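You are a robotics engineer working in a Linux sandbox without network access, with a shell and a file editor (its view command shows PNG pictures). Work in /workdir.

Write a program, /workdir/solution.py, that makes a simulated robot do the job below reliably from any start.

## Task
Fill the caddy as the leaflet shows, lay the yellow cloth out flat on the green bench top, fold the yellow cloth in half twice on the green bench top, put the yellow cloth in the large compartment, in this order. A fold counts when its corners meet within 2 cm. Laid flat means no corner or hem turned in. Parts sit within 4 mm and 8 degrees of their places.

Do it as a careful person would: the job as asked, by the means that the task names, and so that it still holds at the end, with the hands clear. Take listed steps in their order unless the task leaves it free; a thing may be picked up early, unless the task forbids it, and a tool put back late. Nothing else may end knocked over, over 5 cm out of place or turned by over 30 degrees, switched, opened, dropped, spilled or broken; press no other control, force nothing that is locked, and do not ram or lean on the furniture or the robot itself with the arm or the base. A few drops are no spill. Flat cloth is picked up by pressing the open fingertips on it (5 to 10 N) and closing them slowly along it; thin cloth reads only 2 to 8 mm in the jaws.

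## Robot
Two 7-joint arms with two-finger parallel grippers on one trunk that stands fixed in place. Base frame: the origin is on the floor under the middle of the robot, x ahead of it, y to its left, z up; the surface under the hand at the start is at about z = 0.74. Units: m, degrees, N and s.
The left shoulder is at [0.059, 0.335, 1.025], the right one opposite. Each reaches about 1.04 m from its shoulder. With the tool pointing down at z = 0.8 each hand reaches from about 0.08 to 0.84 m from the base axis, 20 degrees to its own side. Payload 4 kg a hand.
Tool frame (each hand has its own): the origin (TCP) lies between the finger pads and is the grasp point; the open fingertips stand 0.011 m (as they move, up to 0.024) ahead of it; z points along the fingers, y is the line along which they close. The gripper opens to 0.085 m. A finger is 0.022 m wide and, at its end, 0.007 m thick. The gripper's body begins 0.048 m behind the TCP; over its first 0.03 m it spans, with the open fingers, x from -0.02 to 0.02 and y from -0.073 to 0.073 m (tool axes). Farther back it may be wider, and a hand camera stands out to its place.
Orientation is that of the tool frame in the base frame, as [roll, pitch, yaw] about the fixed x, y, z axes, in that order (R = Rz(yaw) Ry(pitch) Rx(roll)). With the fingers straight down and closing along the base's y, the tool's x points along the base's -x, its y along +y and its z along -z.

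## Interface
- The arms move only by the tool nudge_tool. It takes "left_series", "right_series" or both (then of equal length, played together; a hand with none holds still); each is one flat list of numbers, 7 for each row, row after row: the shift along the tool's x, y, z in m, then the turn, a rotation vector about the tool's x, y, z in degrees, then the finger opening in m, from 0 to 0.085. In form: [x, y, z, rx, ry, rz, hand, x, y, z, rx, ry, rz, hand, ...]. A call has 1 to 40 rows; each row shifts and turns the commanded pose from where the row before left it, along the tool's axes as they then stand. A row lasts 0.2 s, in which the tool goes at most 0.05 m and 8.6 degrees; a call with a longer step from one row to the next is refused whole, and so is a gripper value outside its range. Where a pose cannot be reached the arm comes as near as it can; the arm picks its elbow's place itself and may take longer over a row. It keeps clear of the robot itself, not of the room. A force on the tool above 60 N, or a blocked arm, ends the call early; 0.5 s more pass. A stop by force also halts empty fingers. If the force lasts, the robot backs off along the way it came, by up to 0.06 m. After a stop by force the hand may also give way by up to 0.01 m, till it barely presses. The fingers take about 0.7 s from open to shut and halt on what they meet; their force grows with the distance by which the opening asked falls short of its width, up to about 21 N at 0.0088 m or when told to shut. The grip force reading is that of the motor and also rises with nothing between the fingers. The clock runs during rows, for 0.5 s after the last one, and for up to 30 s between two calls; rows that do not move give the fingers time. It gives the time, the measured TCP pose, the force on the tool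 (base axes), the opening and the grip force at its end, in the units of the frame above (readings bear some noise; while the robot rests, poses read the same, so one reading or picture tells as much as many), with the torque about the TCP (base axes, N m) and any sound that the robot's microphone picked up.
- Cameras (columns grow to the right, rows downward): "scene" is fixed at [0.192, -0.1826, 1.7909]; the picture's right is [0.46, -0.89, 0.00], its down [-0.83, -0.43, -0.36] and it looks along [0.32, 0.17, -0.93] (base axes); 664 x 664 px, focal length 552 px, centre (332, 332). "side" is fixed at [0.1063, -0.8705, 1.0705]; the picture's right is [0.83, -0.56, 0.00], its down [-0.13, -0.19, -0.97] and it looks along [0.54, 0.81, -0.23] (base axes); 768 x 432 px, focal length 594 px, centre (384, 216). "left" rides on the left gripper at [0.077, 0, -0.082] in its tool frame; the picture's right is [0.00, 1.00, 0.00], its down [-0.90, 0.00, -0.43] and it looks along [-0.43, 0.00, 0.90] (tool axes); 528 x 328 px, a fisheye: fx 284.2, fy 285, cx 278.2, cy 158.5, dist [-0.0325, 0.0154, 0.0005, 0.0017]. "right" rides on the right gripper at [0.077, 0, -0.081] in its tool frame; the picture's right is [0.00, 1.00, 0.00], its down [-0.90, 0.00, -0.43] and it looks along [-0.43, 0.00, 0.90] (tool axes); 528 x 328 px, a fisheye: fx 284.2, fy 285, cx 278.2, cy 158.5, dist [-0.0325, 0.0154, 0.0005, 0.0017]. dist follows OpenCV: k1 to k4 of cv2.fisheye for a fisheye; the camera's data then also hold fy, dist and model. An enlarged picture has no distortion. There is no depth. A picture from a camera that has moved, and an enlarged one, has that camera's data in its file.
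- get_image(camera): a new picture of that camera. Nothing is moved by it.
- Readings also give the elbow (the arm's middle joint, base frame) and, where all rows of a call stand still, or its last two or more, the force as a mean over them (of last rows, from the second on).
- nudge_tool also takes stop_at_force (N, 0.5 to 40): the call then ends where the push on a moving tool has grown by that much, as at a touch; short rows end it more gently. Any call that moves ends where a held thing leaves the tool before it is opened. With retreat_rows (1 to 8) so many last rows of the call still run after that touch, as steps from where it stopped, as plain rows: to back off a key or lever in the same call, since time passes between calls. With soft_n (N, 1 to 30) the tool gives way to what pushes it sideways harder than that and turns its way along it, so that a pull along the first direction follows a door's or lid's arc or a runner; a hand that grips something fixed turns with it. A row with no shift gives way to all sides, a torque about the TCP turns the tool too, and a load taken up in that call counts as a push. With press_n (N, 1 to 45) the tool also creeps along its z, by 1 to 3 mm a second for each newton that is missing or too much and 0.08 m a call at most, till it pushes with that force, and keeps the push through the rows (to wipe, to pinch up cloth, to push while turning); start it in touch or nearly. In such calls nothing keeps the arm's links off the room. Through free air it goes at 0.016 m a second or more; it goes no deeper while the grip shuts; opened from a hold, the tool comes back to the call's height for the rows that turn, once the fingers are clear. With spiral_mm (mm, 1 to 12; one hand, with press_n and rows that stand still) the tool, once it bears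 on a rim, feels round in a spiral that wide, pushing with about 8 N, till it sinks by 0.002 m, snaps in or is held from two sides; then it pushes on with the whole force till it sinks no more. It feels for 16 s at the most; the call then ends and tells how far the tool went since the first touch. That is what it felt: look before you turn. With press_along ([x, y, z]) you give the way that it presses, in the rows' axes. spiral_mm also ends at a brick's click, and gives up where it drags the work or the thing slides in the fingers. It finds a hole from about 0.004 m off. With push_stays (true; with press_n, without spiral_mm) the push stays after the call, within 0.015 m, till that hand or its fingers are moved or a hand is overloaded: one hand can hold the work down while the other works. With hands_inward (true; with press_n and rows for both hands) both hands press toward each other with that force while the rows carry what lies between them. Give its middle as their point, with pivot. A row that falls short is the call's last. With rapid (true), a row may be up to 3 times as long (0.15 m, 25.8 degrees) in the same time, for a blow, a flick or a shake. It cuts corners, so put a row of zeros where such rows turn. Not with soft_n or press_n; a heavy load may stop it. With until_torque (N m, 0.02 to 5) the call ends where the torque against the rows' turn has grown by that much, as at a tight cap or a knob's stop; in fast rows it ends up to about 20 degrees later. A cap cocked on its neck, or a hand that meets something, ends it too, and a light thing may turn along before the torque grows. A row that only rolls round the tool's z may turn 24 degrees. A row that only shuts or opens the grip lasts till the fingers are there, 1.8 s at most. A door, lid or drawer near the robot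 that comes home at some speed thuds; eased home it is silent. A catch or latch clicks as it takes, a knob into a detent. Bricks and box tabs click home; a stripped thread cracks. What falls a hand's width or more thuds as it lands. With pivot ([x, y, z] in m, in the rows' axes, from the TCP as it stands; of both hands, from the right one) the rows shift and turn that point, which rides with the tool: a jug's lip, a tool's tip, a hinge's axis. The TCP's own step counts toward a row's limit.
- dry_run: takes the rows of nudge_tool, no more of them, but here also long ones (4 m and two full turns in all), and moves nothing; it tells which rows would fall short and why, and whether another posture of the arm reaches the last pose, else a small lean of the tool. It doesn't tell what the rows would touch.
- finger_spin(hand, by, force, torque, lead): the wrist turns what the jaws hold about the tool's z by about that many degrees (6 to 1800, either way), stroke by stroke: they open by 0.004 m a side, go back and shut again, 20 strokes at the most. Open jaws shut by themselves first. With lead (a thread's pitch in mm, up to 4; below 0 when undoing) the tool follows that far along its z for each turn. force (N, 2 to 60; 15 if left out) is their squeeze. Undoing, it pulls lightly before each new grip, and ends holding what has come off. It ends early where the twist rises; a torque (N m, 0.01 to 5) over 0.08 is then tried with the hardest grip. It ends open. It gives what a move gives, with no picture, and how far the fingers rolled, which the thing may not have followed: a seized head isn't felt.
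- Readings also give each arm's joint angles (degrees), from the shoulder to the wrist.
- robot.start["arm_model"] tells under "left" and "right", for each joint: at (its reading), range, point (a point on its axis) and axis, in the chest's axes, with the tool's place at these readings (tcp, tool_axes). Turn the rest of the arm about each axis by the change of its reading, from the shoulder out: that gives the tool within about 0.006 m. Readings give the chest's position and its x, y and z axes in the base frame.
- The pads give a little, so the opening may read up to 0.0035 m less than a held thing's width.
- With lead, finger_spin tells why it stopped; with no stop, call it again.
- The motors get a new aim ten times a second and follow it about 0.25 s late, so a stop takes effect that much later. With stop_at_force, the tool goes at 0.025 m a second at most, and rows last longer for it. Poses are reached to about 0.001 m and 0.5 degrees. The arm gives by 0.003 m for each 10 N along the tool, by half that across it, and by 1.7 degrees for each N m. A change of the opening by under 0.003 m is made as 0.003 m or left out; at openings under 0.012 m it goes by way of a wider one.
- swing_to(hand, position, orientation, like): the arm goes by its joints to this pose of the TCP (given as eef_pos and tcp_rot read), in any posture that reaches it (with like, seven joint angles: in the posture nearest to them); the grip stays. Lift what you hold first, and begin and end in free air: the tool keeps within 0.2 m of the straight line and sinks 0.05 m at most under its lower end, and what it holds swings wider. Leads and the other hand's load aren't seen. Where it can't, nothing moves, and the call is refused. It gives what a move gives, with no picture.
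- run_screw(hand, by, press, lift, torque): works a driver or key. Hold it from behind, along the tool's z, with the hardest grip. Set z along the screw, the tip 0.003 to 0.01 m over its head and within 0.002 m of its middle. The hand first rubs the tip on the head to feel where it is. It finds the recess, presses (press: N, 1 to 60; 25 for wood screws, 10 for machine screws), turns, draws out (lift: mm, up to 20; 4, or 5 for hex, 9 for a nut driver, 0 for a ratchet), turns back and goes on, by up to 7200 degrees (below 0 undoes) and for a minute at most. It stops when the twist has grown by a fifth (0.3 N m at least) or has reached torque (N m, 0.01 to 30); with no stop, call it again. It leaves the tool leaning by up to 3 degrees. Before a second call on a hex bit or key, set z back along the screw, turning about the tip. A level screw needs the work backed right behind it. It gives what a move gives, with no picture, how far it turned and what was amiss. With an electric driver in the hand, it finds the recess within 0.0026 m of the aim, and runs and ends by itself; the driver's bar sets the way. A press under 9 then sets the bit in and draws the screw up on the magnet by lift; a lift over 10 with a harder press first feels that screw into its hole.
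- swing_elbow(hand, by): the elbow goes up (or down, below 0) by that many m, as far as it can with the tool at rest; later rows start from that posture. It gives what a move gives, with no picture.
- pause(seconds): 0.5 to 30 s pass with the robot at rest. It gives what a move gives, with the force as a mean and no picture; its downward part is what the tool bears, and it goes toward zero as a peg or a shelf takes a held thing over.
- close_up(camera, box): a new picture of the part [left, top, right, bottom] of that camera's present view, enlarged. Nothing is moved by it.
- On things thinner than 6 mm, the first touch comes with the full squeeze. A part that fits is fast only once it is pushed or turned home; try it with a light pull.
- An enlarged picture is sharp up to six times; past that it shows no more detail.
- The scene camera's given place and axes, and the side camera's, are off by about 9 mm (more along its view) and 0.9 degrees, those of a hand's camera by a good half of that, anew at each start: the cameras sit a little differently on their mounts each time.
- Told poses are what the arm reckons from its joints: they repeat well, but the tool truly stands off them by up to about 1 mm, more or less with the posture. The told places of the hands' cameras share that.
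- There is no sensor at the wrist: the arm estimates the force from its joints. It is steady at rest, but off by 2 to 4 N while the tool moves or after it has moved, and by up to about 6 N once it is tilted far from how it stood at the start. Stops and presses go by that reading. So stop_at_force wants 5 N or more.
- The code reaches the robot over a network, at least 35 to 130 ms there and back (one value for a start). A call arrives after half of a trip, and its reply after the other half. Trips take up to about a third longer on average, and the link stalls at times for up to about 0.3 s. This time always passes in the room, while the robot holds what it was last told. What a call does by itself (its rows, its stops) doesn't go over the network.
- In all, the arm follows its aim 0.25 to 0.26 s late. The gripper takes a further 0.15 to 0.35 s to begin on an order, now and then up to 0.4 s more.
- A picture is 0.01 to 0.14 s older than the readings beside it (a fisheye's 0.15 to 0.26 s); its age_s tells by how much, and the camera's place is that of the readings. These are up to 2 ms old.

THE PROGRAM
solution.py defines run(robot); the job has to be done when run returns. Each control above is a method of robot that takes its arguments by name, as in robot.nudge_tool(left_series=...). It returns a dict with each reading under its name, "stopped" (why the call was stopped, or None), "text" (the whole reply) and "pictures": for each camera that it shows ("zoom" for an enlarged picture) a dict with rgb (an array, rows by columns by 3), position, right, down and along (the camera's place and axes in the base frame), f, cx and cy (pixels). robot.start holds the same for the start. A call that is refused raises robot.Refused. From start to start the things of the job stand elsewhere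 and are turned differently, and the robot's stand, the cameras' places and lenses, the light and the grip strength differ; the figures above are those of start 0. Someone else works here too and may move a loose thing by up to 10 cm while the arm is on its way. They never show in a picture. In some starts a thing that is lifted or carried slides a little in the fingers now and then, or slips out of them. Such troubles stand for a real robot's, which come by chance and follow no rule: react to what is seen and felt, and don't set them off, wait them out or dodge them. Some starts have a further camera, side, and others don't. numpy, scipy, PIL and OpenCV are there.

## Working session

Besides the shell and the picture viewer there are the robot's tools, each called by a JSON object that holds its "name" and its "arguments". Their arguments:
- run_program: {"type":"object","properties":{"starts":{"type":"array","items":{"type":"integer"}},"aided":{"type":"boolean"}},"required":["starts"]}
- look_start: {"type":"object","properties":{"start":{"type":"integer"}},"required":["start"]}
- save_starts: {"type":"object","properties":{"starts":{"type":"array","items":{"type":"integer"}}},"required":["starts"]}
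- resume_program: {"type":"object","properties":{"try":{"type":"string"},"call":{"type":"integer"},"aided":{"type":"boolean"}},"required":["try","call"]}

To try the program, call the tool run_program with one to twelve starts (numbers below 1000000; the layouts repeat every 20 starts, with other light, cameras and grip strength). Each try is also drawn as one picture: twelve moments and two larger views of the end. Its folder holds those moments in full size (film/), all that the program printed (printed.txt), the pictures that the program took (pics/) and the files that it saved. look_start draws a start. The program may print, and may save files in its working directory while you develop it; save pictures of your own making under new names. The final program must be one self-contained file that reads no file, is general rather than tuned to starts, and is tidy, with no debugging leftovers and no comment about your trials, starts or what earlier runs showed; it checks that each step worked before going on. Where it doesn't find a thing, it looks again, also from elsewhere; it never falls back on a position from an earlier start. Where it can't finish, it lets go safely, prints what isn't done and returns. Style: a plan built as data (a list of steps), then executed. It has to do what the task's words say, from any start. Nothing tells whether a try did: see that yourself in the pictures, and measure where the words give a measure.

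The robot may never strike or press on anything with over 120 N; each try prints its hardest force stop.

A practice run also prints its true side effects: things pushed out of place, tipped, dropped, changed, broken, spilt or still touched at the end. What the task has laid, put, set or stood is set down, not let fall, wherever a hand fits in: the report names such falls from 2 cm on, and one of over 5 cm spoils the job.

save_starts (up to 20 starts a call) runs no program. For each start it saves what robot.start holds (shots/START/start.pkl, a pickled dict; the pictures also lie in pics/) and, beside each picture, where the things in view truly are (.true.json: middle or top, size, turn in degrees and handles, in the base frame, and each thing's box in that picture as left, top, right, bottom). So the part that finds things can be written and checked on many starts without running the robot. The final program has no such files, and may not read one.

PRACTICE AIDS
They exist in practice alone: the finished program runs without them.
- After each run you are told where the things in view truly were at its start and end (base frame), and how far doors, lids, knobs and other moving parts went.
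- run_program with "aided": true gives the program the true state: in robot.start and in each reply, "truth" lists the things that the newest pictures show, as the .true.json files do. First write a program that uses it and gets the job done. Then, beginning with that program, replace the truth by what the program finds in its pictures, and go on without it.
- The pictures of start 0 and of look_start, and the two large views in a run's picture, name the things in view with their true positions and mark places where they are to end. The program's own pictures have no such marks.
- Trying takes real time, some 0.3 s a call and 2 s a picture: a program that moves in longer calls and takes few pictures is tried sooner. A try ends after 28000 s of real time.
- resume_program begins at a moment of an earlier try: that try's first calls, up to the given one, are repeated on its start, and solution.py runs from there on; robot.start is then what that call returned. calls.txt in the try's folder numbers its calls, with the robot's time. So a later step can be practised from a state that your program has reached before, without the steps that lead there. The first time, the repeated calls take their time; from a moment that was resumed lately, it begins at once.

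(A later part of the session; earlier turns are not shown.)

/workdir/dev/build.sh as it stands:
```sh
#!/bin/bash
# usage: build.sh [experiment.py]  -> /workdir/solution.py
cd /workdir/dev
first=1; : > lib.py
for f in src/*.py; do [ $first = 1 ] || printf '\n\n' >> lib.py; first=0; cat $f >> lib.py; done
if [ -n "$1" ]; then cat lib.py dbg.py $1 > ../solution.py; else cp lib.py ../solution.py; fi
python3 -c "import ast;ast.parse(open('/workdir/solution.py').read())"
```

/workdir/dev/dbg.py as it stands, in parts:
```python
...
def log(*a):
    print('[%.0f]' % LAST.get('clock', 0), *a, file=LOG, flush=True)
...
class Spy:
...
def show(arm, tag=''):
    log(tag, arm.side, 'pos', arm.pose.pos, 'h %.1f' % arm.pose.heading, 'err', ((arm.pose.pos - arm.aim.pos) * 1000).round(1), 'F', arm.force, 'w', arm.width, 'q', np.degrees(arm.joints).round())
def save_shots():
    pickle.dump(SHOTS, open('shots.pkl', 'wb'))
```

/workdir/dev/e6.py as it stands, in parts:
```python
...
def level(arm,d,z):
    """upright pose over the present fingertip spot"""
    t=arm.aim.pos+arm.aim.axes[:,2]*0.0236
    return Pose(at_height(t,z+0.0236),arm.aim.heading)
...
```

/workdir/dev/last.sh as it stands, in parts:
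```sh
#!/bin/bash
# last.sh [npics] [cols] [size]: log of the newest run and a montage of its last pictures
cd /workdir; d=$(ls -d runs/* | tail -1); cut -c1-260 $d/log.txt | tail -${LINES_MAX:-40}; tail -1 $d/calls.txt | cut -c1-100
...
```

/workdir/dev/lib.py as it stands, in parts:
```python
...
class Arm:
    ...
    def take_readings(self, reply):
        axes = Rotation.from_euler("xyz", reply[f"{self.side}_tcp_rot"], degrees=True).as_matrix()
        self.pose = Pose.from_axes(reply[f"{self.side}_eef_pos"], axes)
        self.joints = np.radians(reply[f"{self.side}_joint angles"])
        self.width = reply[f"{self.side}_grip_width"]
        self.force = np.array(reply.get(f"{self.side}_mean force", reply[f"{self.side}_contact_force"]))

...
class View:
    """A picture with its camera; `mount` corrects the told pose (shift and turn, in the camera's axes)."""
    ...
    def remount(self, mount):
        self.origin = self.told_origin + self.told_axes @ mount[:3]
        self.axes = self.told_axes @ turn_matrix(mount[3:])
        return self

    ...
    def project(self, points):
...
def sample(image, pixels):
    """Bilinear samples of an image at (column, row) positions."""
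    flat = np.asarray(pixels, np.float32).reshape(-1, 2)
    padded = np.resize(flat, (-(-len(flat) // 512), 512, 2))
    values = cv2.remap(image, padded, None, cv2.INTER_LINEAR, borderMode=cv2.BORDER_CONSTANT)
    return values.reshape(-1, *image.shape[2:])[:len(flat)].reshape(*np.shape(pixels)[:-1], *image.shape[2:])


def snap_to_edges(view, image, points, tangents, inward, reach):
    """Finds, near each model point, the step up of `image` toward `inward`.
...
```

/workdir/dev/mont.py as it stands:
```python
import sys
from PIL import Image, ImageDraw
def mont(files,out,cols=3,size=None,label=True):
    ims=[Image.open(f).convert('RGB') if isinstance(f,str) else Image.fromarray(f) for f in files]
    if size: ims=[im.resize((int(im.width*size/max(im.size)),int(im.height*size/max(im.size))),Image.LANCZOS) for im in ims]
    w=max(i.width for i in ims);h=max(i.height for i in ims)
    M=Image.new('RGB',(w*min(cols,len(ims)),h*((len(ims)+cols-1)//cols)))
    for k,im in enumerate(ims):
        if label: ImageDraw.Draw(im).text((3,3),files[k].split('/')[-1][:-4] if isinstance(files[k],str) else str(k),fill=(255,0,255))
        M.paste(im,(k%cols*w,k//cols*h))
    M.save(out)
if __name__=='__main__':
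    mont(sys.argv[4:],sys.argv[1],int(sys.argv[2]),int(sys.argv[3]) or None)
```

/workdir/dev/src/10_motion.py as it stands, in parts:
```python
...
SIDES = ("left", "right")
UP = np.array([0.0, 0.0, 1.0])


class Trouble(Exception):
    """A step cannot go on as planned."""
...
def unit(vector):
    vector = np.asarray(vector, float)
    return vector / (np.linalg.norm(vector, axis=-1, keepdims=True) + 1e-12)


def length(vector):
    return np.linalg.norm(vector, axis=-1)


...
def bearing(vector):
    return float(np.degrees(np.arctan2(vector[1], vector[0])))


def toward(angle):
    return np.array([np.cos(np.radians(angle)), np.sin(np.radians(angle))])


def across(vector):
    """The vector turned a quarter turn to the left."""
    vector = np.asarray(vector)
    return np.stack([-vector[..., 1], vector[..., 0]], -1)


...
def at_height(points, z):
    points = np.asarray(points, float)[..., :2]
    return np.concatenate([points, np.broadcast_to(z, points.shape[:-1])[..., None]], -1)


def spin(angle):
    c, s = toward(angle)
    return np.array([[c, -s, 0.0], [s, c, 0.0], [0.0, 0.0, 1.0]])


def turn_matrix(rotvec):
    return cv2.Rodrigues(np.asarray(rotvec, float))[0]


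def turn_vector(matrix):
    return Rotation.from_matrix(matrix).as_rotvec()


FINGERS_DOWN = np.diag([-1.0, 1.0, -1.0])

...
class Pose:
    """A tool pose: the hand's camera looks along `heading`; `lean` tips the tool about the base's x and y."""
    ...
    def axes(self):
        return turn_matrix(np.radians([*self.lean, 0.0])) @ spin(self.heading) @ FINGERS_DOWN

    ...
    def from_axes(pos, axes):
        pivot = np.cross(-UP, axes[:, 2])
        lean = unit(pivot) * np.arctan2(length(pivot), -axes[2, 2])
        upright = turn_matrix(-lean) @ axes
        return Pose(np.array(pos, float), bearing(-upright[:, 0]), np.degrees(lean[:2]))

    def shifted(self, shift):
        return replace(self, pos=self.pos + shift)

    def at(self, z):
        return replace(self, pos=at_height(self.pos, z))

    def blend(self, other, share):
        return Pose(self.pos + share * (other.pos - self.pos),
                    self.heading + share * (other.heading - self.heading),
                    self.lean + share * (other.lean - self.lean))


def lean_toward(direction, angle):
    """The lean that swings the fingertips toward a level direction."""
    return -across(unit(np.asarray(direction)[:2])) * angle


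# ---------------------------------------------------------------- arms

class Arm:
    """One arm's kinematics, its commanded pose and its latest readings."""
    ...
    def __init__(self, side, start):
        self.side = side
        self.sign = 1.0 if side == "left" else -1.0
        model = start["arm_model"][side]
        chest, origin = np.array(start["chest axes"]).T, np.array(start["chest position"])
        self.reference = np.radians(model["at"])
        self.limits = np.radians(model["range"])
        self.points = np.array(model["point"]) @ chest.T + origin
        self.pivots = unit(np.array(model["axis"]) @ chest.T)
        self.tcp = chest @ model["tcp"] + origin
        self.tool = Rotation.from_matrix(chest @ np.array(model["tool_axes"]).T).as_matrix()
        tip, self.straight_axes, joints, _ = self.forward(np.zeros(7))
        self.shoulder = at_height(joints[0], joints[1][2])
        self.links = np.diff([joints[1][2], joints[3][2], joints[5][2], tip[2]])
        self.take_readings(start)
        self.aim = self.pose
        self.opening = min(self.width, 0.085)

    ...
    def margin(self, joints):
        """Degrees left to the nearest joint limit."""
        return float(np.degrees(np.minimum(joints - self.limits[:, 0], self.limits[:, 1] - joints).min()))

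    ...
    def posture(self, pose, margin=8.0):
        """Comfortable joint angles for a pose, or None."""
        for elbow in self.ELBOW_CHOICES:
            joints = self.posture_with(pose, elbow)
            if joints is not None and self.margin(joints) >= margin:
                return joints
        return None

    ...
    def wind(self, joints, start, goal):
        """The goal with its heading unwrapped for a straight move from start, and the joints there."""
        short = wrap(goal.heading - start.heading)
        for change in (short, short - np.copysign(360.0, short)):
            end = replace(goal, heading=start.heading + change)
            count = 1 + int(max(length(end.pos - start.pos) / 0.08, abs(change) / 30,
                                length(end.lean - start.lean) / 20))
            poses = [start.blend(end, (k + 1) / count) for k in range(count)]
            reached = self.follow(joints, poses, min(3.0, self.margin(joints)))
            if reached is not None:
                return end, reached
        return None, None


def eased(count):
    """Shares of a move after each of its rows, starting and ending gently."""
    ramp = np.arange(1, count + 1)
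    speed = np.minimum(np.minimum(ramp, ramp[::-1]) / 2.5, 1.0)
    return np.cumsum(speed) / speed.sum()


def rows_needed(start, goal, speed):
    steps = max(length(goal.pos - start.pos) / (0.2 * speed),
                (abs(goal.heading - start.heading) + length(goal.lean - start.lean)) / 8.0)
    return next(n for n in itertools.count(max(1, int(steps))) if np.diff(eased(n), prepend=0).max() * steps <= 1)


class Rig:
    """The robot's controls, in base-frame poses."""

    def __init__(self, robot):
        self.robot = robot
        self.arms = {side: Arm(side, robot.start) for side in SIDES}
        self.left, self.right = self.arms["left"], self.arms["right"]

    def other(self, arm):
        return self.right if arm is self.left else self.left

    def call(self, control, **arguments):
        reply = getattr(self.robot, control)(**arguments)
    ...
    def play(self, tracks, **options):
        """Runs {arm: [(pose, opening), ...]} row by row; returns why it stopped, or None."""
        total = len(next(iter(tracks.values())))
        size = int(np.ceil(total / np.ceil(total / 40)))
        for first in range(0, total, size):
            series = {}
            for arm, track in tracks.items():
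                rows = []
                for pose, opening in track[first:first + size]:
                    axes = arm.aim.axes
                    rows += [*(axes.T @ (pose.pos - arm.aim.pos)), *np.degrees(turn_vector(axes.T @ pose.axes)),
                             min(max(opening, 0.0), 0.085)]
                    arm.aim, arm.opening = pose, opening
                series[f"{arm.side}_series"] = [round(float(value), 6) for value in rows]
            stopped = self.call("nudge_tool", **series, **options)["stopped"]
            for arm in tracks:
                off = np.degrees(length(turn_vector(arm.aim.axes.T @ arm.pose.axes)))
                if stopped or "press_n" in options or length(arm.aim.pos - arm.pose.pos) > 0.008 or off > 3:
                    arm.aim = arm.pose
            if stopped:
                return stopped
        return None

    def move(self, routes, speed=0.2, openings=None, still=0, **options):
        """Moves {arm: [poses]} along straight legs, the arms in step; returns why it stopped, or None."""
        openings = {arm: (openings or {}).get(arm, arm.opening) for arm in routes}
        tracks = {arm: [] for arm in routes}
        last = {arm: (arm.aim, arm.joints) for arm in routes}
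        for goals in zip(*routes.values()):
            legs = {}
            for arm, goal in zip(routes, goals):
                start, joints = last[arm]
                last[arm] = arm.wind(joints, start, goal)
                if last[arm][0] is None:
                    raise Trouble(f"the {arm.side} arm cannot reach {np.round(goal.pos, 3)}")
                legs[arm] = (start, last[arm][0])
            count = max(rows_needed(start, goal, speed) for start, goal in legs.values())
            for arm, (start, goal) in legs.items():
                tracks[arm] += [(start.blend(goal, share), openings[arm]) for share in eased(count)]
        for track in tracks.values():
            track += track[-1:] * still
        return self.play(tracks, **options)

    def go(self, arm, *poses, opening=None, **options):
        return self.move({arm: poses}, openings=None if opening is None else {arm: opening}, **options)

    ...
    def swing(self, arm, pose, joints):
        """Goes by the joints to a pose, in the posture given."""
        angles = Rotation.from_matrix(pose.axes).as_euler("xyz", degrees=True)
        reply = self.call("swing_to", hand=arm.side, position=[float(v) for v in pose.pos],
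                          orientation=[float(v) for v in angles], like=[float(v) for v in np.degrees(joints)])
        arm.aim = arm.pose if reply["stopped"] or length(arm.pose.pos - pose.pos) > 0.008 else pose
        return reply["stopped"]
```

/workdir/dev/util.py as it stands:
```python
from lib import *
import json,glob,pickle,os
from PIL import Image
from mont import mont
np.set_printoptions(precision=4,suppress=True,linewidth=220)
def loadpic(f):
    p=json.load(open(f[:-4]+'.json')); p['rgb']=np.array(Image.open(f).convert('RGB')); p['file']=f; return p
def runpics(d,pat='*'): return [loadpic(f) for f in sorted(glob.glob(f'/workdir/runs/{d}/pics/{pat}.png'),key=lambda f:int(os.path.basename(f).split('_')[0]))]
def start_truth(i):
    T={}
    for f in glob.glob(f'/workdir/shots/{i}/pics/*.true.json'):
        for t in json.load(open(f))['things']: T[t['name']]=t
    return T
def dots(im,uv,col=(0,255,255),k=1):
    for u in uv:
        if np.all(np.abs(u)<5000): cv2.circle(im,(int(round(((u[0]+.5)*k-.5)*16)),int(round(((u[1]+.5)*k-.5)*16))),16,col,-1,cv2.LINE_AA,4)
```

```bash
cd /workdir/dev; python3 - <<'EOF'
s=open('src/10_motion.py').read()
s=s.replace('''UP = np.array([0.0, 0.0, 1.0])
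''','''UP = np.array([0.0, 0.0, 1.0])
BENCH = 0.74
WIDE_OPEN = 0.085
''')
s=s.replace("min(self.width, 0.085)","min(self.width, WIDE_OPEN)").replace("min(max(opening, 0.0), 0.085)","min(max(opening, 0.0), WIDE_OPEN)")
s=s.replace('''FINGERS_DOWN = np.diag''','''def block(xs, ys, zs):
    """The corners of a box."""
    return np.array(list(itertools.product(xs, ys, zs)))


@dataclass(frozen=True)
class Spot:
    """A place and a turn on the level."""
    xy: np.ndarray
    yaw: float = 0.0

    def place(self, points):
        points = np.asarray(points, float)
        size = points.shape[-1]
        return points @ spin(self.yaw)[:size, :size].T + at_height(self.xy, 0.0)[:size]

    def local(self, points):
        return (np.asarray(points)[..., :2] - self.xy) @ spin(self.yaw)[:2, :2]

    def gap(self, points, size):
        """How far points lie outside a rectangle of this size that stands here."""
        over = np.abs(self.local(points)) - np.asarray(size[:2]) / 2
        return length(np.maximum(over, 0.0)) + np.minimum(over.max(-1), 0.0)


FINGERS_DOWN = np.diag''')
s=s.replace('''# ---------------------------------------------------------------- arms
''','''def fingertip(opening):
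    """How far the fingertips stand ahead of the TCP."""
    return np.sqrt(0.0605 ** 2 - (opening / 2 - 0.0052) ** 2) - 0.0367


def with_tips_at(point, heading, lean=np.zeros(2), opening=0.0):
    """The pose that has the point midway between the fingertips."""
    pose = Pose(np.asarray(point, float), heading, lean)
    return pose.shifted(-fingertip(opening) * pose.axes[:, 2])


# ---------------------------------------------------------------- arms
''')
s=s.replace('''        return None, None


def eased''','''        return None, None

    def can_run(self, route):
        """Whether the arm can go along these straight legs from where it is."""
        pose, joints = self.aim, self.joints
        for goal in route:
            pose, joints = self.wind(joints, pose, goal)
            if pose is None:
                return False
        return True

    def around(self, azimuth, radius, z):
        return at_height(self.shoulder[:2] + radius * toward(azimuth), z)

    def routes(self, goal, height):
        """Ways to a goal that cross over at this height or more, the plainest first."""
        start = self.aim
        up, over = (pose.at(max(pose.pos[2], height)) for pose in (start, goal))
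        yield [up, over, goal]
        azimuth = np.mean([bearing(pose.pos - self.shoulder) for pose in (start, goal)])
        middle = self.around(azimuth, 0.5, max(height, min(up.pos[2], over.pos[2])))
        for heading in (start.heading, goal.heading, self.sign * 140):
            yield [up, Pose(middle, heading), over, goal]
        for share in (0.5, 0.0):
            yield [replace(up, lean=up.lean * share), Pose(middle, self.sign * 140), over, goal]


def eased''')
s=s.replace('''            for arm, (start, goal) in legs.items():
                tracks[arm] += [(start.blend(goal, share), openings[arm]) for share in eased(count)]
        for track in tracks.values():
            track += track[-1:] * still
''','''            for arm, (start, goal) in legs.items():
                tracks[arm] += [(start.blend(goal, share), openings[arm]) for share in eased(count)]
        for track in tracks.values():
            track += track[-1:] * still
''')
s=s.rstrip('\n')+'''

    def travel(self, arm, goal, height, **options):
        """Rises to a height, crosses over and comes down to the goal."""
        route = next(filter(arm.can_run, arm.routes(goal, height)), None)
        if route is None:
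            raise Trouble(f"the {arm.side} arm finds no way to {np.round(goal.pos, 3)}")
        return self.go(arm, *route, **options)

    def trim(self, arm, goal):
        """Takes out what the measured pose is off from the goal."""
        for _ in range(3):
            shift, turn = goal.pos - arm.pose.pos, goal.axes @ arm.pose.axes.T
            if length(shift) < 4e-4 and length(turn_vector(turn)) < np.radians(0.15):
                break
            aim = Pose.from_axes(arm.aim.pos + 0.8 * shift, turn_matrix(0.8 * turn_vector(turn)) @ arm.aim.axes)
            self.play({arm: [(aim, arm.opening)] * 2})
'''
open('src/10_motion.py','w').write(s)
EOF
cat > src/30_sight.py <<'EOF'
def align(pairings, guess, moved, reach, stiffness=0.0):
    """Refines parameters so that model edges fall on the edges found.

    `pairings` holds (view, model points, pixels, normals, weights); `moved(x, view, points)` projects the model.
    Returns the parameters and how far each edge point is still off.
    """
    def misses(x):
        return np.concatenate([np.sum((moved(x, view, points) - pixels) * normals, -1) * weights
                               for view, points, pixels, normals, weights in pairings])

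    result = least_squares(lambda x: np.concatenate([misses(x), (x - guess) * (stiffness + 1e-3)]), guess,
                           loss="cauchy", f_scale=max(0.4, reach / 6), x_scale=0.01, max_nfev=15)
    return result.x, np.abs(misses(result.x))


CAMERA_PLACE = np.array([0.077, 0.0, -0.081])
CAMERA_AXES = {"right": [0.0, 1.0, 0.0], "down": [-0.9028, 0.0, -0.4301], "along": [-0.4301, 0.0, 0.9028]}
MIDDLE_BOX = (130, 0, 426, 296)
FINGER_BOXES = {-1: (70, 180, 218, 328), 1: (338, 180, 486, 328)}
# Edges of the wide open finger pad on the tool's +y side: two ends in mm, the brighter side, samples.
PAD_EDGES = (
    ((10.89, 44.40, -24.32), (11.07, 44.31, 5.68), (0, 1, 0), 16),
    ((10.89, 49.54, -24.32), (11.01, 49.44, -4.32), (0, -1, 0), 10),
    ((10.88, 45.20, -25.88), (10.88, 48.20, -25.88), (0, 0, 1), 6),
    ((-11.11, 42.80, -24.18), (-10.94, 42.79, 4.82), (0, -1, 0), 16),
    ((-5.90, 42.50, 10.79), (6.10, 42.49, 10.71), (0, -1, 0), 8),
)


def edge_model(edges):
    """Points, tangents and brighter sides along straight edges that are given in mm."""
    rows = [(point / 1000, unit(np.subtract(end, start)), bright)
            for start, end, bright, count in edges for point in np.linspace(start, end, count)]
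    return np.array(rows).transpose(1, 0, 2)


def find_mount(pictures):
    """How a hand camera sits on its mount, from pictures [(side of the finger, picture)] of its own pads."""
    shots = []
    for side, picture in pictures:
        view = View({**picture, **CAMERA_AXES, "position": CAMERA_PLACE})
        shots.append((view, 16 * np.sqrt(view.rgb.astype(np.float32).mean(-1)), edge_model(PAD_EDGES) * [1, side, 1]))
    shifts = block(*(np.arange(-span, span, step) for span, step in ((0.012, 8e-4), (0.012, 8e-4), (0.022, 0.002))))
    scores = 0.0
    for view, image, (points, tangents, bright) in shots:
        soft, pixels = cv2.GaussianBlur(image, (0, 0), 2.5), view.project(points)
        normals = across(unit(view.project(points + 1e-3 * tangents) - pixels))
        normals *= 4 * np.sign(np.sum(normals * (view.project(points + 1e-3 * bright) - pixels), -1))[:, None]
        moved = view.project(points - (shifts @ view.axes.T)[:, None])
        scores = scores + np.clip(sample(soft, moved + normals) - sample(soft, moved - normals), -25, 25).sum(1)
    mount = np.concatenate([shifts[np.argmax(scores)], np.zeros(3)])
    for reach in (10, 6, 3, 2):
        pairings = []
        for view, image, model in shots:
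            pixels, normals, steps = snap_to_edges(view.remount(mount), image, *model, reach)
            pairings.append((view, model[0], pixels, normals, steps > 2))
        mount, _ = align(pairings, mount, lambda x, view, points: view.remount(x).project(points), reach, 20.0)
    return mount


def hand_blocks(opening):
    """Convex lumps, in the tool frame, that cover the fingers and the gripper's body."""
    half, tip = opening / 2, fingertip(opening)
    yield block((-0.035, 0.035), (-0.04, 0.04), (-0.075, -0.06))
    for mirror in ([1, 1, 1], [1, -1, 1]):
        pad = block((-0.012, 0.012), (half - 0.001, half + 0.008), (tip - 0.04, tip + 0.001))
        back = block((-0.012, 0.012), (half, half + 0.016), (tip - 0.045, tip - 0.009))
        knuckle = block((-0.02, 0.02), (half - 0.002, half + 0.034), (tip - 0.06, tip - 0.034))
        root = block((-0.02, 0.02), (0.002, 0.05), (-0.07,))
        yield from (np.vstack([pad, back]) * mirror, np.vstack([knuckle, root]) * mirror)


class Eye:
    """A hand's camera. Its views carry `tint` (colours as shares of the bench's green) and `clear` (not the hand)."""

    def __init__(self, rig, arm):
        self.robot, self.arm = rig.robot, arm
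        self.mount, self.green = np.zeros(6), None

    def picture(self, box=None):
        if box is None:
            return self.robot.get_image(camera=self.arm.side)["pictures"][self.arm.side]
        return self.robot.close_up(camera=self.arm.side, box=[float(v) for v in box])["pictures"]["zoom"]

    def finger_pictures(self):
        return [(side, self.picture(box)) for side, box in FINGER_BOXES.items()]

    def calibrate(self, finger_pictures, bench_pictures):
        self.mount = find_mount(finger_pictures)
        colours = np.concatenate([cv2.blur(picture["rgb"], (3, 3)).reshape(-1, 3) for picture in bench_pictures])
        green = (colours[:, 1] > 1.1 * colours[:, 0]) & (colours[:, 1] > 1.05 * colours[:, 2]) & (colours[:, 1] > 40)
        if green.mean() < 0.03:
            raise Trouble("the green bench top is not in sight")
        self.green = np.median(colours[green], axis=0).astype(np.float32) + 4

    def view(self, picture, pose, opening):
        view = View({**picture, "position": pose.pos + pose.axes @ CAMERA_PLACE}, self.mount)
        view.tint = (view.rgb + np.float32(4)) / self.green
        view.clear = np.ones(view.rgb.shape[:2], np.float32)
        for lump in hand_blocks(opening):
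            outline = cv2.convexHull(np.int32(np.round(view.project(pose.pos + lump @ pose.axes.T))))
            cv2.fillConvexPoly(view.clear, outline, 0.0)
        return view

    def look(self, box=MIDDLE_BOX):
        return self.view(self.picture(box), self.arm.pose, self.arm.width)


def viewing_pose(target, distance, heading, pitch=0.0):
    """The pose in which the hand's camera has the target in the middle of the free part of its picture."""
    pose = Pose(np.zeros(3), heading, lean_toward(toward(heading), pitch))
    return pose.shifted(target - pose.axes @ (distance * unit([-0.3, 0.0, 0.95]) + CAMERA_PLACE))


class Chart:
    """Views laid onto a level plane, each cell from the view that sees it most steeply; columns run along x.

    `red` and `blue` are log ratios to green and `light` is the log brightness; all are zero on the bare bench.
    """

    def __init__(self, views, z, centre, reach, cell):
        self.cell, self.corner = cell, np.asarray(centre)[:2] - reach
        columns, rows = np.int32(np.broadcast_to(reach, 2) * 2 / cell) + 1
        self.points = self.corner + cell * np.dstack(np.meshgrid(np.arange(columns), np.arange(rows)))
        self.tint = np.ones((rows, columns, 3), np.float32)
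        steepest, points = np.zeros((rows, columns)), at_height(self.points, z)
        for view in views:
            pixels, rays = view.project(points), unit(points - view.origin)
            steep = -rays[..., 2] * (sample(view.clear, pixels) > 0.99) * (rays @ view.axes[:, 2] > 0.3)
            blur = max(0.5, 0.4 * cell * view.focal[0] / (view.origin[2] - z))
            self.tint[steep > steepest] = sample(cv2.GaussianBlur(view.tint, (0, 0), blur), pixels)[steep > steepest]
            steepest = np.maximum(steepest, steep)
        self.seen = steepest > 0
        self.red, self.blue, self.light = self.tones(0.7)

    def tones(self, blur):
        red, green, blue = np.log(cv2.GaussianBlur(self.tint, (0, 0), blur) + 1e-3).transpose(2, 0, 1)
        return red - green, blue - green, green

    def cells(self, points):
        return (np.asarray(points)[..., :2] - self.corner) / self.cell

    def read(self, layer, points):
        return sample(np.float32(layer), self.cells(points))

    def outlines(self, mask):
        """The outlines of a mask's patches in base coordinates, the largest first."""
        found, _ = cv2.findContours(np.uint8(mask), cv2.RETR_EXTERNAL, cv2.CHAIN_APPROX_NONE)
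        return [self.corner + self.cell * line[:, 0] for line in sorted(found, key=cv2.contourArea, reverse=True)]

    def filled(self, outline):
        return cv2.fillPoly(np.zeros(self.seen.shape, np.uint8), [np.int32(np.round(self.cells(outline)))], 1) > 0

    def gaps(self, mask):
        """The distance from each cell to the mask, below zero inside it."""
        outside, inside = (cv2.distanceTransform(np.uint8(part), cv2.DIST_L2, 5) for part in (~mask, mask))
        return np.clip(outside - inside, -2000, 2000) * self.cell

    def opened(self, mask, width):
        size = int(width / self.cell) | 1
        disc = cv2.getStructuringElement(cv2.MORPH_ELLIPSE, (size, size))
        return cv2.morphologyEx(np.uint8(mask), cv2.MORPH_OPEN, disc) > 0

    def best_fit(self, inside, around, size, margin, step):
        """The score and Spot of the rectangle with the most `inside` evidence in it and `around` evidence about it."""
        half = int((np.hypot(*size[:2]) / 2 + margin[1]) / self.cell) + 1
        offsets = self.cell * np.dstack(np.meshgrid(*[np.arange(-half, half + 1)] * 2))
        best = (-np.inf, None)
        for yaw in np.arange(0, 180, step):
            gap = Spot(np.zeros(2), yaw).gap(offsets, size)
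            zones = ((inside, gap < 0), (around, (gap > margin[0]) & (gap < margin[1])))
            score = sum(cv2.filter2D(np.float32(evidence), -1, np.float32(zone / zone.sum()),
                                     borderType=cv2.BORDER_CONSTANT) for evidence, zone in zones)
            peak = np.unravel_index(np.argmax(score), score.shape)
            if score[peak] > best[0]:
                best = (float(score[peak]), Spot(self.points[peak], float(yaw)))
        return best


def hull(points):
    return cv2.convexHull(np.float32(points))[:, 0].astype(float)


def area(outline):
    return cv2.contourArea(np.float32(outline))
EOF
cat > e7.py <<'EOF'
def run(robot):
  robot=Spy(robot); rig=Rig(robot)
  try:
    eyes={a:Eye(rig,a) for a in rig.arms.values()}
    def station(a,y): return viewing_pose(np.array([0.5,a.sign*y,BENCH]),0.47,a.sign*90,-16)
    for a in eyes:
        rig.swing(a,station(a,0.5),a.posture(station(a,0.5))); show(a)
    for a in eyes:
        for y in (0.16,0.5):
            rig.go(a,station(a,y),still=3,opening=WIDE_OPEN); show(a); eyes[a].picture(); eyes[a].finger_pictures()
        rig.go(a,Pose(a.around(a.sign*47,0.40,1.02),a.sign*110)); show(a)
    log([k for k in robot.close_up(camera='left',box=[0,0,100,100])])
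  finally: save_shots()
EOF
./build.sh e7.py; python3 - <<'EOF'
from util import *
st=pickle.load(open('/workdir/shots/0/start.pkl','rb'))
for s in SIDES:
  a=Arm(s,st)
  for y in (.16,.5):
    p=viewing_pose(np.array([0.5,a.sign*y,BENCH]),0.47,a.sign*90,-16); print(p.pos,np.degrees(a.posture(p)).round())
  print(np.degrees(a.posture(Pose(a.around(a.sign*47,0.40,1.02),a.sign*110))).round())
EOF
```

```text
[0.5    0.1992 1.1107] [-14.  20. -30.  75.  -6.  84.  76.]
[0.5    0.5392 1.1107] [-48.  34. -30.  54.   1. 102. 111.]
[-70.  17. -30.  94.   9.  71. 108.]
[ 0.5    -0.1992  1.1107] [-14.  20. -30.  75.  -6.  84.  76.]
[ 0.5    -0.5392  1.1107] [-48.  34. -30.  54.   1. 102. 111.]
[-70.  17. -30.  94.   9.  71. 108.]
```

{"name": "run_program", "arguments": {"starts": [0,5,7,10,11,15], "aided": true}}

```text
start 0: the program ran to its end; ended at 24 s after 21 calls; force stops 0; side effects: none; picture: runs/035_start0/film.png
truly, at the start (base frame, m): wooden caddy middle [0.602, -0.34, 0.755], turned 97.0 degrees; divider middle [0.385, 0.171, 0.758], turned -89.0 degrees; cream shoe brush middle [0.63, -0.097, 0.759], turned 122.0 degrees; black shoe brush middle [0.472, 0.231, 0.759], turned -76.0 degrees; round dauber middle [0.569, 0.365, 0.758], turned 64.0 degrees; red wax tin middle [0.533, 0.113, 0.752], turned -120.0 degrees; yellow cloth middle [0.663, 0.229, 0.763], its own corners [[0.652, 0.242, 0.741], [0.665, 0.139, 0.741], [0.658, 0.328, 0.757], [0.635, 0.34, 0.741]], 21% lying open; green bench top top [0.68, -0.1, 0.74], turned -90.0 degrees; large compartment top [0.544, -0.348, 0.746], turned 97.0 degrees
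truly, at the end (base frame, m): wooden caddy middle [0.602, -0.34, 0.755], turned 97.0 degrees; divider middle [0.385, 0.171, 0.758], turned -89.0 degrees; cream shoe brush middle [0.63, -0.097, 0.759], turned 122.0 degrees; black shoe brush middle [0.472, 0.231, 0.759], turned -76.0 degrees; round dauber middle [0.569, 0.365, 0.758], turned 64.0 degrees; red wax tin middle [0.533, 0.113, 0.752], turned -120.0 degrees; yellow cloth middle [0.663, 0.229, 0.763], its own corners [[0.652, 0.242, 0.741], [0.665, 0.139, 0.741], [0.658, 0.328, 0.757], [0.635, 0.34, 0.741]], 21% lying open; green bench top top [0.68, -0.1, 0.74], turned -90.0 degrees; large compartment top [0.544, -0.348, 0.746], turned 97.0 degrees

start 5: the program ran to its end; ended at 36 s after 21 calls; force stops 0; side effects: none; picture: runs/035_start5/film.png
truly, at the start (base frame, m): wooden caddy middle [0.418, -0.523, 0.755], turned -146.0 degrees; divider middle [0.271, 0.152, 0.758], turned -96.0 degrees; cream shoe brush middle [0.409, -0.051, 0.759], turned 18.0 degrees; black shoe brush middle [0.399, 0.128, 0.759], turned 69.0 degrees; round dauber middle [0.237, -0.037, 0.758], turned 106.0 degrees; red wax tin middle [0.269, 0.315, 0.752], turned 5.0 degrees; yellow cloth middle [0.506, 0.152, 0.761], its own corners [[0.505, 0.169, 0.741], [0.49, 0.051, 0.743], [0.631, 0.133, 0.741], [0.509, 0.293, 0.742]], 28% lying open; green bench top top [0.53, -0.15, 0.74], turned -90.0 degrees; large compartment top [0.451, -0.571, 0.746], turned -146.0 degrees; shoe care set leaflet middle [0.748, -0.258, 0.873], turned -91.0 degrees
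truly, at the end (base frame, m): wooden caddy middle [0.418, -0.523, 0.755], turned -146.0 degrees; divider middle [0.271, 0.152, 0.758], turned -96.0 degrees; cream shoe brush middle [0.409, -0.051, 0.759], turned 18.0 degrees; black shoe brush middle [0.399, 0.128, 0.759], turned 69.0 degrees; round dauber middle [0.237, -0.037, 0.758], turned 106.0 degrees; red wax tin middle [0.269, 0.315, 0.752], turned 5.0 degrees; yellow cloth middle [0.506, 0.152, 0.761], its own corners [[0.505, 0.169, 0.741], [0.49, 0.051, 0.743], [0.631, 0.133, 0.741], [0.509, 0.293, 0.742]], 28% lying open; green bench top top [0.53, -0.15, 0.74], turned -90.0 degrees; large compartment top [0.451, -0.571, 0.746], turned -146.0 degrees

start 7: the program ran to its end; ended at 35 s after 21 calls; force stops 0; side effects: none; picture: runs/035_start7/film.png
truly, at the start (base frame, m): wooden caddy middle [0.634, -0.155, 0.755], turned 9.0 degrees; divider middle [0.409, 0.334, 0.758], turned -89.0 degrees; cream shoe brush middle [0.526, 0.324, 0.759], turned -16.0 degrees; black shoe brush middle [0.636, 0.492, 0.759], turned 177.0 degrees; round dauber middle [0.547, 0.156, 0.758], turned -104.0 degrees; red wax tin middle [0.359, 0.349, 0.752], turned 160.0 degrees; yellow cloth middle [0.661, 0.291, 0.762], its own corners [[0.645, 0.314, 0.741], [0.663, 0.199, 0.742], [0.606, 0.305, 0.756], [0.615, 0.393, 0.741]], 19% lying open; green bench top top [0.68, 0.05, 0.74], turned -90.0 degrees; large compartment top [0.625, -0.097, 0.746], turned 9.0 degrees
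truly, at the end (base frame, m): wooden caddy middle [0.634, -0.155, 0.755], turned 9.0 degrees; divider middle [0.409, 0.334, 0.758], turned -89.0 degrees; cream shoe brush middle [0.526, 0.324, 0.759], turned -16.0 degrees; black shoe brush middle [0.636, 0.492, 0.759], turned 177.0 degrees; round dauber middle [0.547, 0.156, 0.758], turned -104.0 degrees; red wax tin middle [0.359, 0.349, 0.752], turned 160.0 degrees; yellow cloth middle [0.661, 0.291, 0.762], its own corners [[0.645, 0.314, 0.741], [0.663, 0.199, 0.742], [0.606, 0.305, 0.756], [0.615, 0.393, 0.741]], 19% lying open; green bench top top [0.68, 0.05, 0.74], turned -90.0 degrees; large compartment top [0.625, -0.097, 0.746], turned 9.0 degrees

start 10: the program ran to its end; ended at 25 s after 21 calls; force stops 0; side effects: none; picture: runs/035_start10/film.png
truly, at the start (base frame, m): wooden caddy middle [0.669, -0.366, 0.755], turned 106.0 degrees; divider middle [0.5, 0.29, 0.758], turned -91.0 degrees; cream shoe brush middle [0.653, 0.084, 0.759], turned -56.0 degrees; black shoe brush middle [0.427, 0.089, 0.759], turned 68.0 degrees; round dauber middle [0.449, 0.325, 0.758], turned -161.0 degrees; red wax tin middle [0.375, 0.386, 0.752], turned -176.0 degrees; yellow cloth middle [0.633, 0.39, 0.76], its own corners [[0.624, 0.398, 0.741], [0.639, 0.264, 0.742], [0.581, 0.394, 0.755], [0.59, 0.495, 0.741]], 23% lying open; green bench top top [0.68, 0.05, 0.74], turned -90.0 degrees; large compartment top [0.612, -0.382, 0.746], turned 106.0 degrees; shoe care set leaflet middle [0.86, 0.042, 0.873], turned -102.0 degrees
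truly, at the end (base frame, m): wooden caddy middle [0.669, -0.366, 0.755], turned 106.0 degrees; divider middle [0.5, 0.29, 0.758], turned -91.0 degrees; cream shoe brush middle [0.653, 0.084, 0.759], turned -56.0 degrees; black shoe brush middle [0.427, 0.089, 0.759], turned 68.0 degrees; round dauber middle [0.449, 0.325, 0.758], turned -161.0 degrees; red wax tin middle [0.375, 0.386, 0.752], turned -176.0 degrees; yellow cloth middle [0.633, 0.39, 0.76], its own corners [[0.624, 0.398, 0.741], [0.639, 0.264, 0.742], [0.581, 0.394, 0.755], [0.59, 0.495, 0.741]], 23% lying open; green bench top top [0.68, 0.05, 0.74], turned -90.0 degrees; large compartment top [0.612, -0.382, 0.746], turned 106.0 degrees

start 11: the program ran to its end; ended at 30 s after 21 calls; force stops 0; side effects: none; picture: runs/035_start11/film.png
truly, at the start (base frame, m): wooden caddy middle [0.471, -0.528, 0.755], turned 65.0 degrees; divider middle [0.266, 0.101, 0.758], turned -99.0 degrees; cream shoe brush middle [0.426, -0.169, 0.759], turned -79.0 degrees; black shoe brush middle [0.305, -0.064, 0.759], turned -12.0 degrees; round dauber middle [0.44, 0.214, 0.758], turned 63.0 degrees; red wax tin middle [0.48, 0.025, 0.752], turned -126.0 degrees; yellow cloth middle [0.55, 0.234, 0.76], its own corners [[0.534, 0.249, 0.741], [0.546, 0.14, 0.742], [0.53, 0.33, 0.76], [0.524, 0.332, 0.741]], 19% lying open; green bench top top [0.53, -0.1, 0.74], turned -90.0 degrees; large compartment top [0.417, -0.503, 0.746], turned 65.0 degrees; shoe care set leaflet middle [0.723, -0.061, 0.873], turned -99.0 degrees
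truly, at the end (base frame, m): wooden caddy middle [0.471, -0.528, 0.755], turned 65.0 degrees; divider middle [0.266, 0.101, 0.758], turned -99.0 degrees; cream shoe brush middle [0.426, -0.169, 0.759], turned -79.0 degrees; black shoe brush middle [0.305, -0.064, 0.759], turned -12.0 degrees; round dauber middle [0.44, 0.214, 0.758], turned 63.0 degrees; red wax tin middle [0.48, 0.025, 0.752], turned -126.0 degrees; yellow cloth middle [0.55, 0.234, 0.76], its own corners [[0.534, 0.249, 0.741], [0.546, 0.14, 0.742], [0.53, 0.33, 0.76], [0.524, 0.332, 0.741]], 19% lying open; green bench top top [0.53, -0.1, 0.74], turned -90.0 degrees; large compartment top [0.417, -0.503, 0.746], turned 65.0 degrees

start 15: the program ran to its end; ended at 26 s after 21 calls; force stops 0; side effects: none; picture: runs/035_start15/film.png
truly, at the start (base frame, m): wooden caddy middle [0.634, -0.446, 0.755], turned -85.0 degrees; divider middle [0.412, 0.203, 0.758], turned -91.0 degrees; cream shoe brush middle [0.511, -0.099, 0.759], turned -40.0 degrees; black shoe brush middle [0.699, -0.168, 0.759], turned -29.0 degrees; round dauber middle [0.667, 0.25, 0.758], turned 39.0 degrees; red wax tin middle [0.624, 0.06, 0.752], turned -45.0 degrees; yellow cloth middle [0.699, 0.174, 0.761], its own corners [[0.69, 0.192, 0.741], [0.68, 0.078, 0.742], [0.656, 0.202, 0.768], [0.714, 0.285, 0.741]], 21% lying open; green bench top top [0.73, -0.1, 0.74], turned -90.0 degrees; large compartment top [0.692, -0.441, 0.746], turned -85.0 degrees
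truly, at the end (base frame, m): wooden caddy middle [0.634, -0.446, 0.755], turned -85.0 degrees; divider middle [0.412, 0.203, 0.758], turned -91.0 degrees; cream shoe brush middle [0.511, -0.099, 0.759], turned -40.0 degrees; black shoe brush middle [0.699, -0.168, 0.759], turned -29.0 degrees; round dauber middle [0.667, 0.25, 0.758], turned 39.0 degrees; red wax tin middle [0.624, 0.06, 0.752], turned -45.0 degrees; yellow cloth middle [0.699, 0.174, 0.761], its own corners [[0.69, 0.192, 0.741], [0.68, 0.078, 0.742], [0.656, 0.202, 0.768], [0.714, 0.285, 0.741]], 21% lying open; green bench top top [0.73, -0.1, 0.74], turned -90.0 degrees; large compartment top [0.692, -0.441, 0.746], turned -85.0 degrees
```

```bash
cd /workdir/dev; cut -c1-200 ../runs/035_start0/log.txt; cat > t_survey.py <<'EOF'
from util import *
class Fake: robot=None
def load(d):
    i=int(d.split('start')[1])%20; S=pickle.load(open(d+'/shots.pkl','rb')); st=pickle.load(open(f'/workdir/shots/{i}/start.pkl','rb'))
    views=[]; eyes={}
    for side in SIDES:
        a=Arm(side,st); e=Eye(Fake,a); s=[x for x in S if x['cam']==side][:6]; eyes[side]=e
        e.calibrate([(k,x['pic']) for k,x in zip((-1,1,-1,1),s[1:3]+s[4:6])],[s[0]['pic'],s[3]['pic']])
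        for x in (s[0],s[3]): a.take_readings(x['read']); views.append(e.view(x['pic'],a.pose,a.width))
    return i,S,eyes,views
def rgb(c): return (np.clip(c.tint*[80,110,90],0,255)*c.seen[...,None]).astype(np.uint8).transpose(1,0,2)[::-1,::-1].copy()
if __name__=='__main__':
  ims=[]
  for d in sorted(glob.glob('/workdir/runs/035*')):
    i,S,eyes,views=load(d); print(i,[(e.mount*[1e3,1e3,1e3,57,57,57]).round(1) for e in eyes.values()])
    pickle.dump((i,views),open(f'/tmp/sv{i}.pkl','wb'))
    ims.append(rgb(Chart(views,BENCH,[0.62,0],np.array([0.5,0.85]),0.002)))
  v=views[0]; im=v.rgb.copy(); im[v.clear==0,2]=150; ims.append(im)
  mont(ims,'/workdir/my/a.png',2,800)
EOF
python3 t_survey.py
```

```text
[3]  left pos [0.4996 0.5401 1.1114] h 90.1 err [-0.4  0.9  0.7] F [0.4 1.7 0.4] w 0.0852 q [-47.  34. -29.  54.   1. 102. 112.]
[6]  right pos [ 0.4998 -0.5395  1.1112] h -89.9 err [-0.2 -0.3  0.5] F [ 0.1 -0.6  0.4] w 0.0852 q [-47.  34. -29.  54.   1. 102. 112.]
[9]  left pos [0.5001 0.1989 1.1109] h 90.0 err [ 0.1 -0.3  0.2] F [0.05 2.26 1.14] w 0.0852 q [-17.  21. -35.  74.  -4.  83.  75.]
[13]  left pos [0.5001 0.5393 1.1107] h 90.0 err [ 0.1  0.1 -0. ] F [0.2  0.37 0.65] w 0.0852 q [-47.  34. -29.  54.   1. 102. 112.]
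[15]  left pos [0.3322 0.6222 1.0199] h 110.0 err [-0.6 -0.2 -0.1] F [0.5 1.4 0.3] w 0.0852 q [-63.  16. -21.  94.   6.  71. 111.]
[18]  right pos [ 0.5002 -0.1986  1.1102] h -89.8 err [ 0.2  0.6 -0.5] F [-0.15  0.5   0.39] w 0.0852 q [-17.  22. -35.  74.  -3.  84.  75.]
[22]  right pos [ 0.5    -0.5394  1.111 ] h -89.8 err [ 0.  -0.2  0.3] F [0.25 1.3  0.12] w 0.0852 q [-46.  34. -28.  54.   0. 102. 112.]
[24]  right pos [ 0.3326 -0.6226  1.0204] h -110.1 err [-0.4  0.1  0.4] F [-0.7  1.4  1.1] w 0.0852 q [-64.  16. -22.  94.   6.  71. 111.]
[24] ['stopped', 'text', '0.98 times; it has an f, cx and cy of its own', 'truth', 'pictures']
0 [array([-2.7,  0.2, 14.7, -0.3,  0.6,  0.4]), array([-0.4,  1. , -1.6,  0.3, -0.1,  0. ])]
10 [array([-1.6, -6.1,  4.9,  0.2,  0.4, -0.2]), array([ -1.8,   5.9, -10. ,  -0.3,   0.2,   0.5])]
11 [array([-4.2,  6.2,  2.9,  0. , -0.5,  0.2]), array([ 0.1,  4.7, -0.9,  0.3, -0. , -0.2])]
15 [array([-6.4, -1.5,  2.5,  0.3, -0.1,  0.3]), array([-1.9, -1. , -4.3,  0.2,  0.1,  0.5])]
5 [array([-0.8, -2.9,  8.2, -0.2, -0.5, -0.6]), array([ 6. , -7.5, -7.5, -0.1, -0.1,  0.3])]
7 [array([ -0.9,   5.2, -12.8,  -0.1,   0.4,  -0.8]), array([ -3. ,   1.5, -12.5,   0.3,  -0.4,   0.1])]
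```

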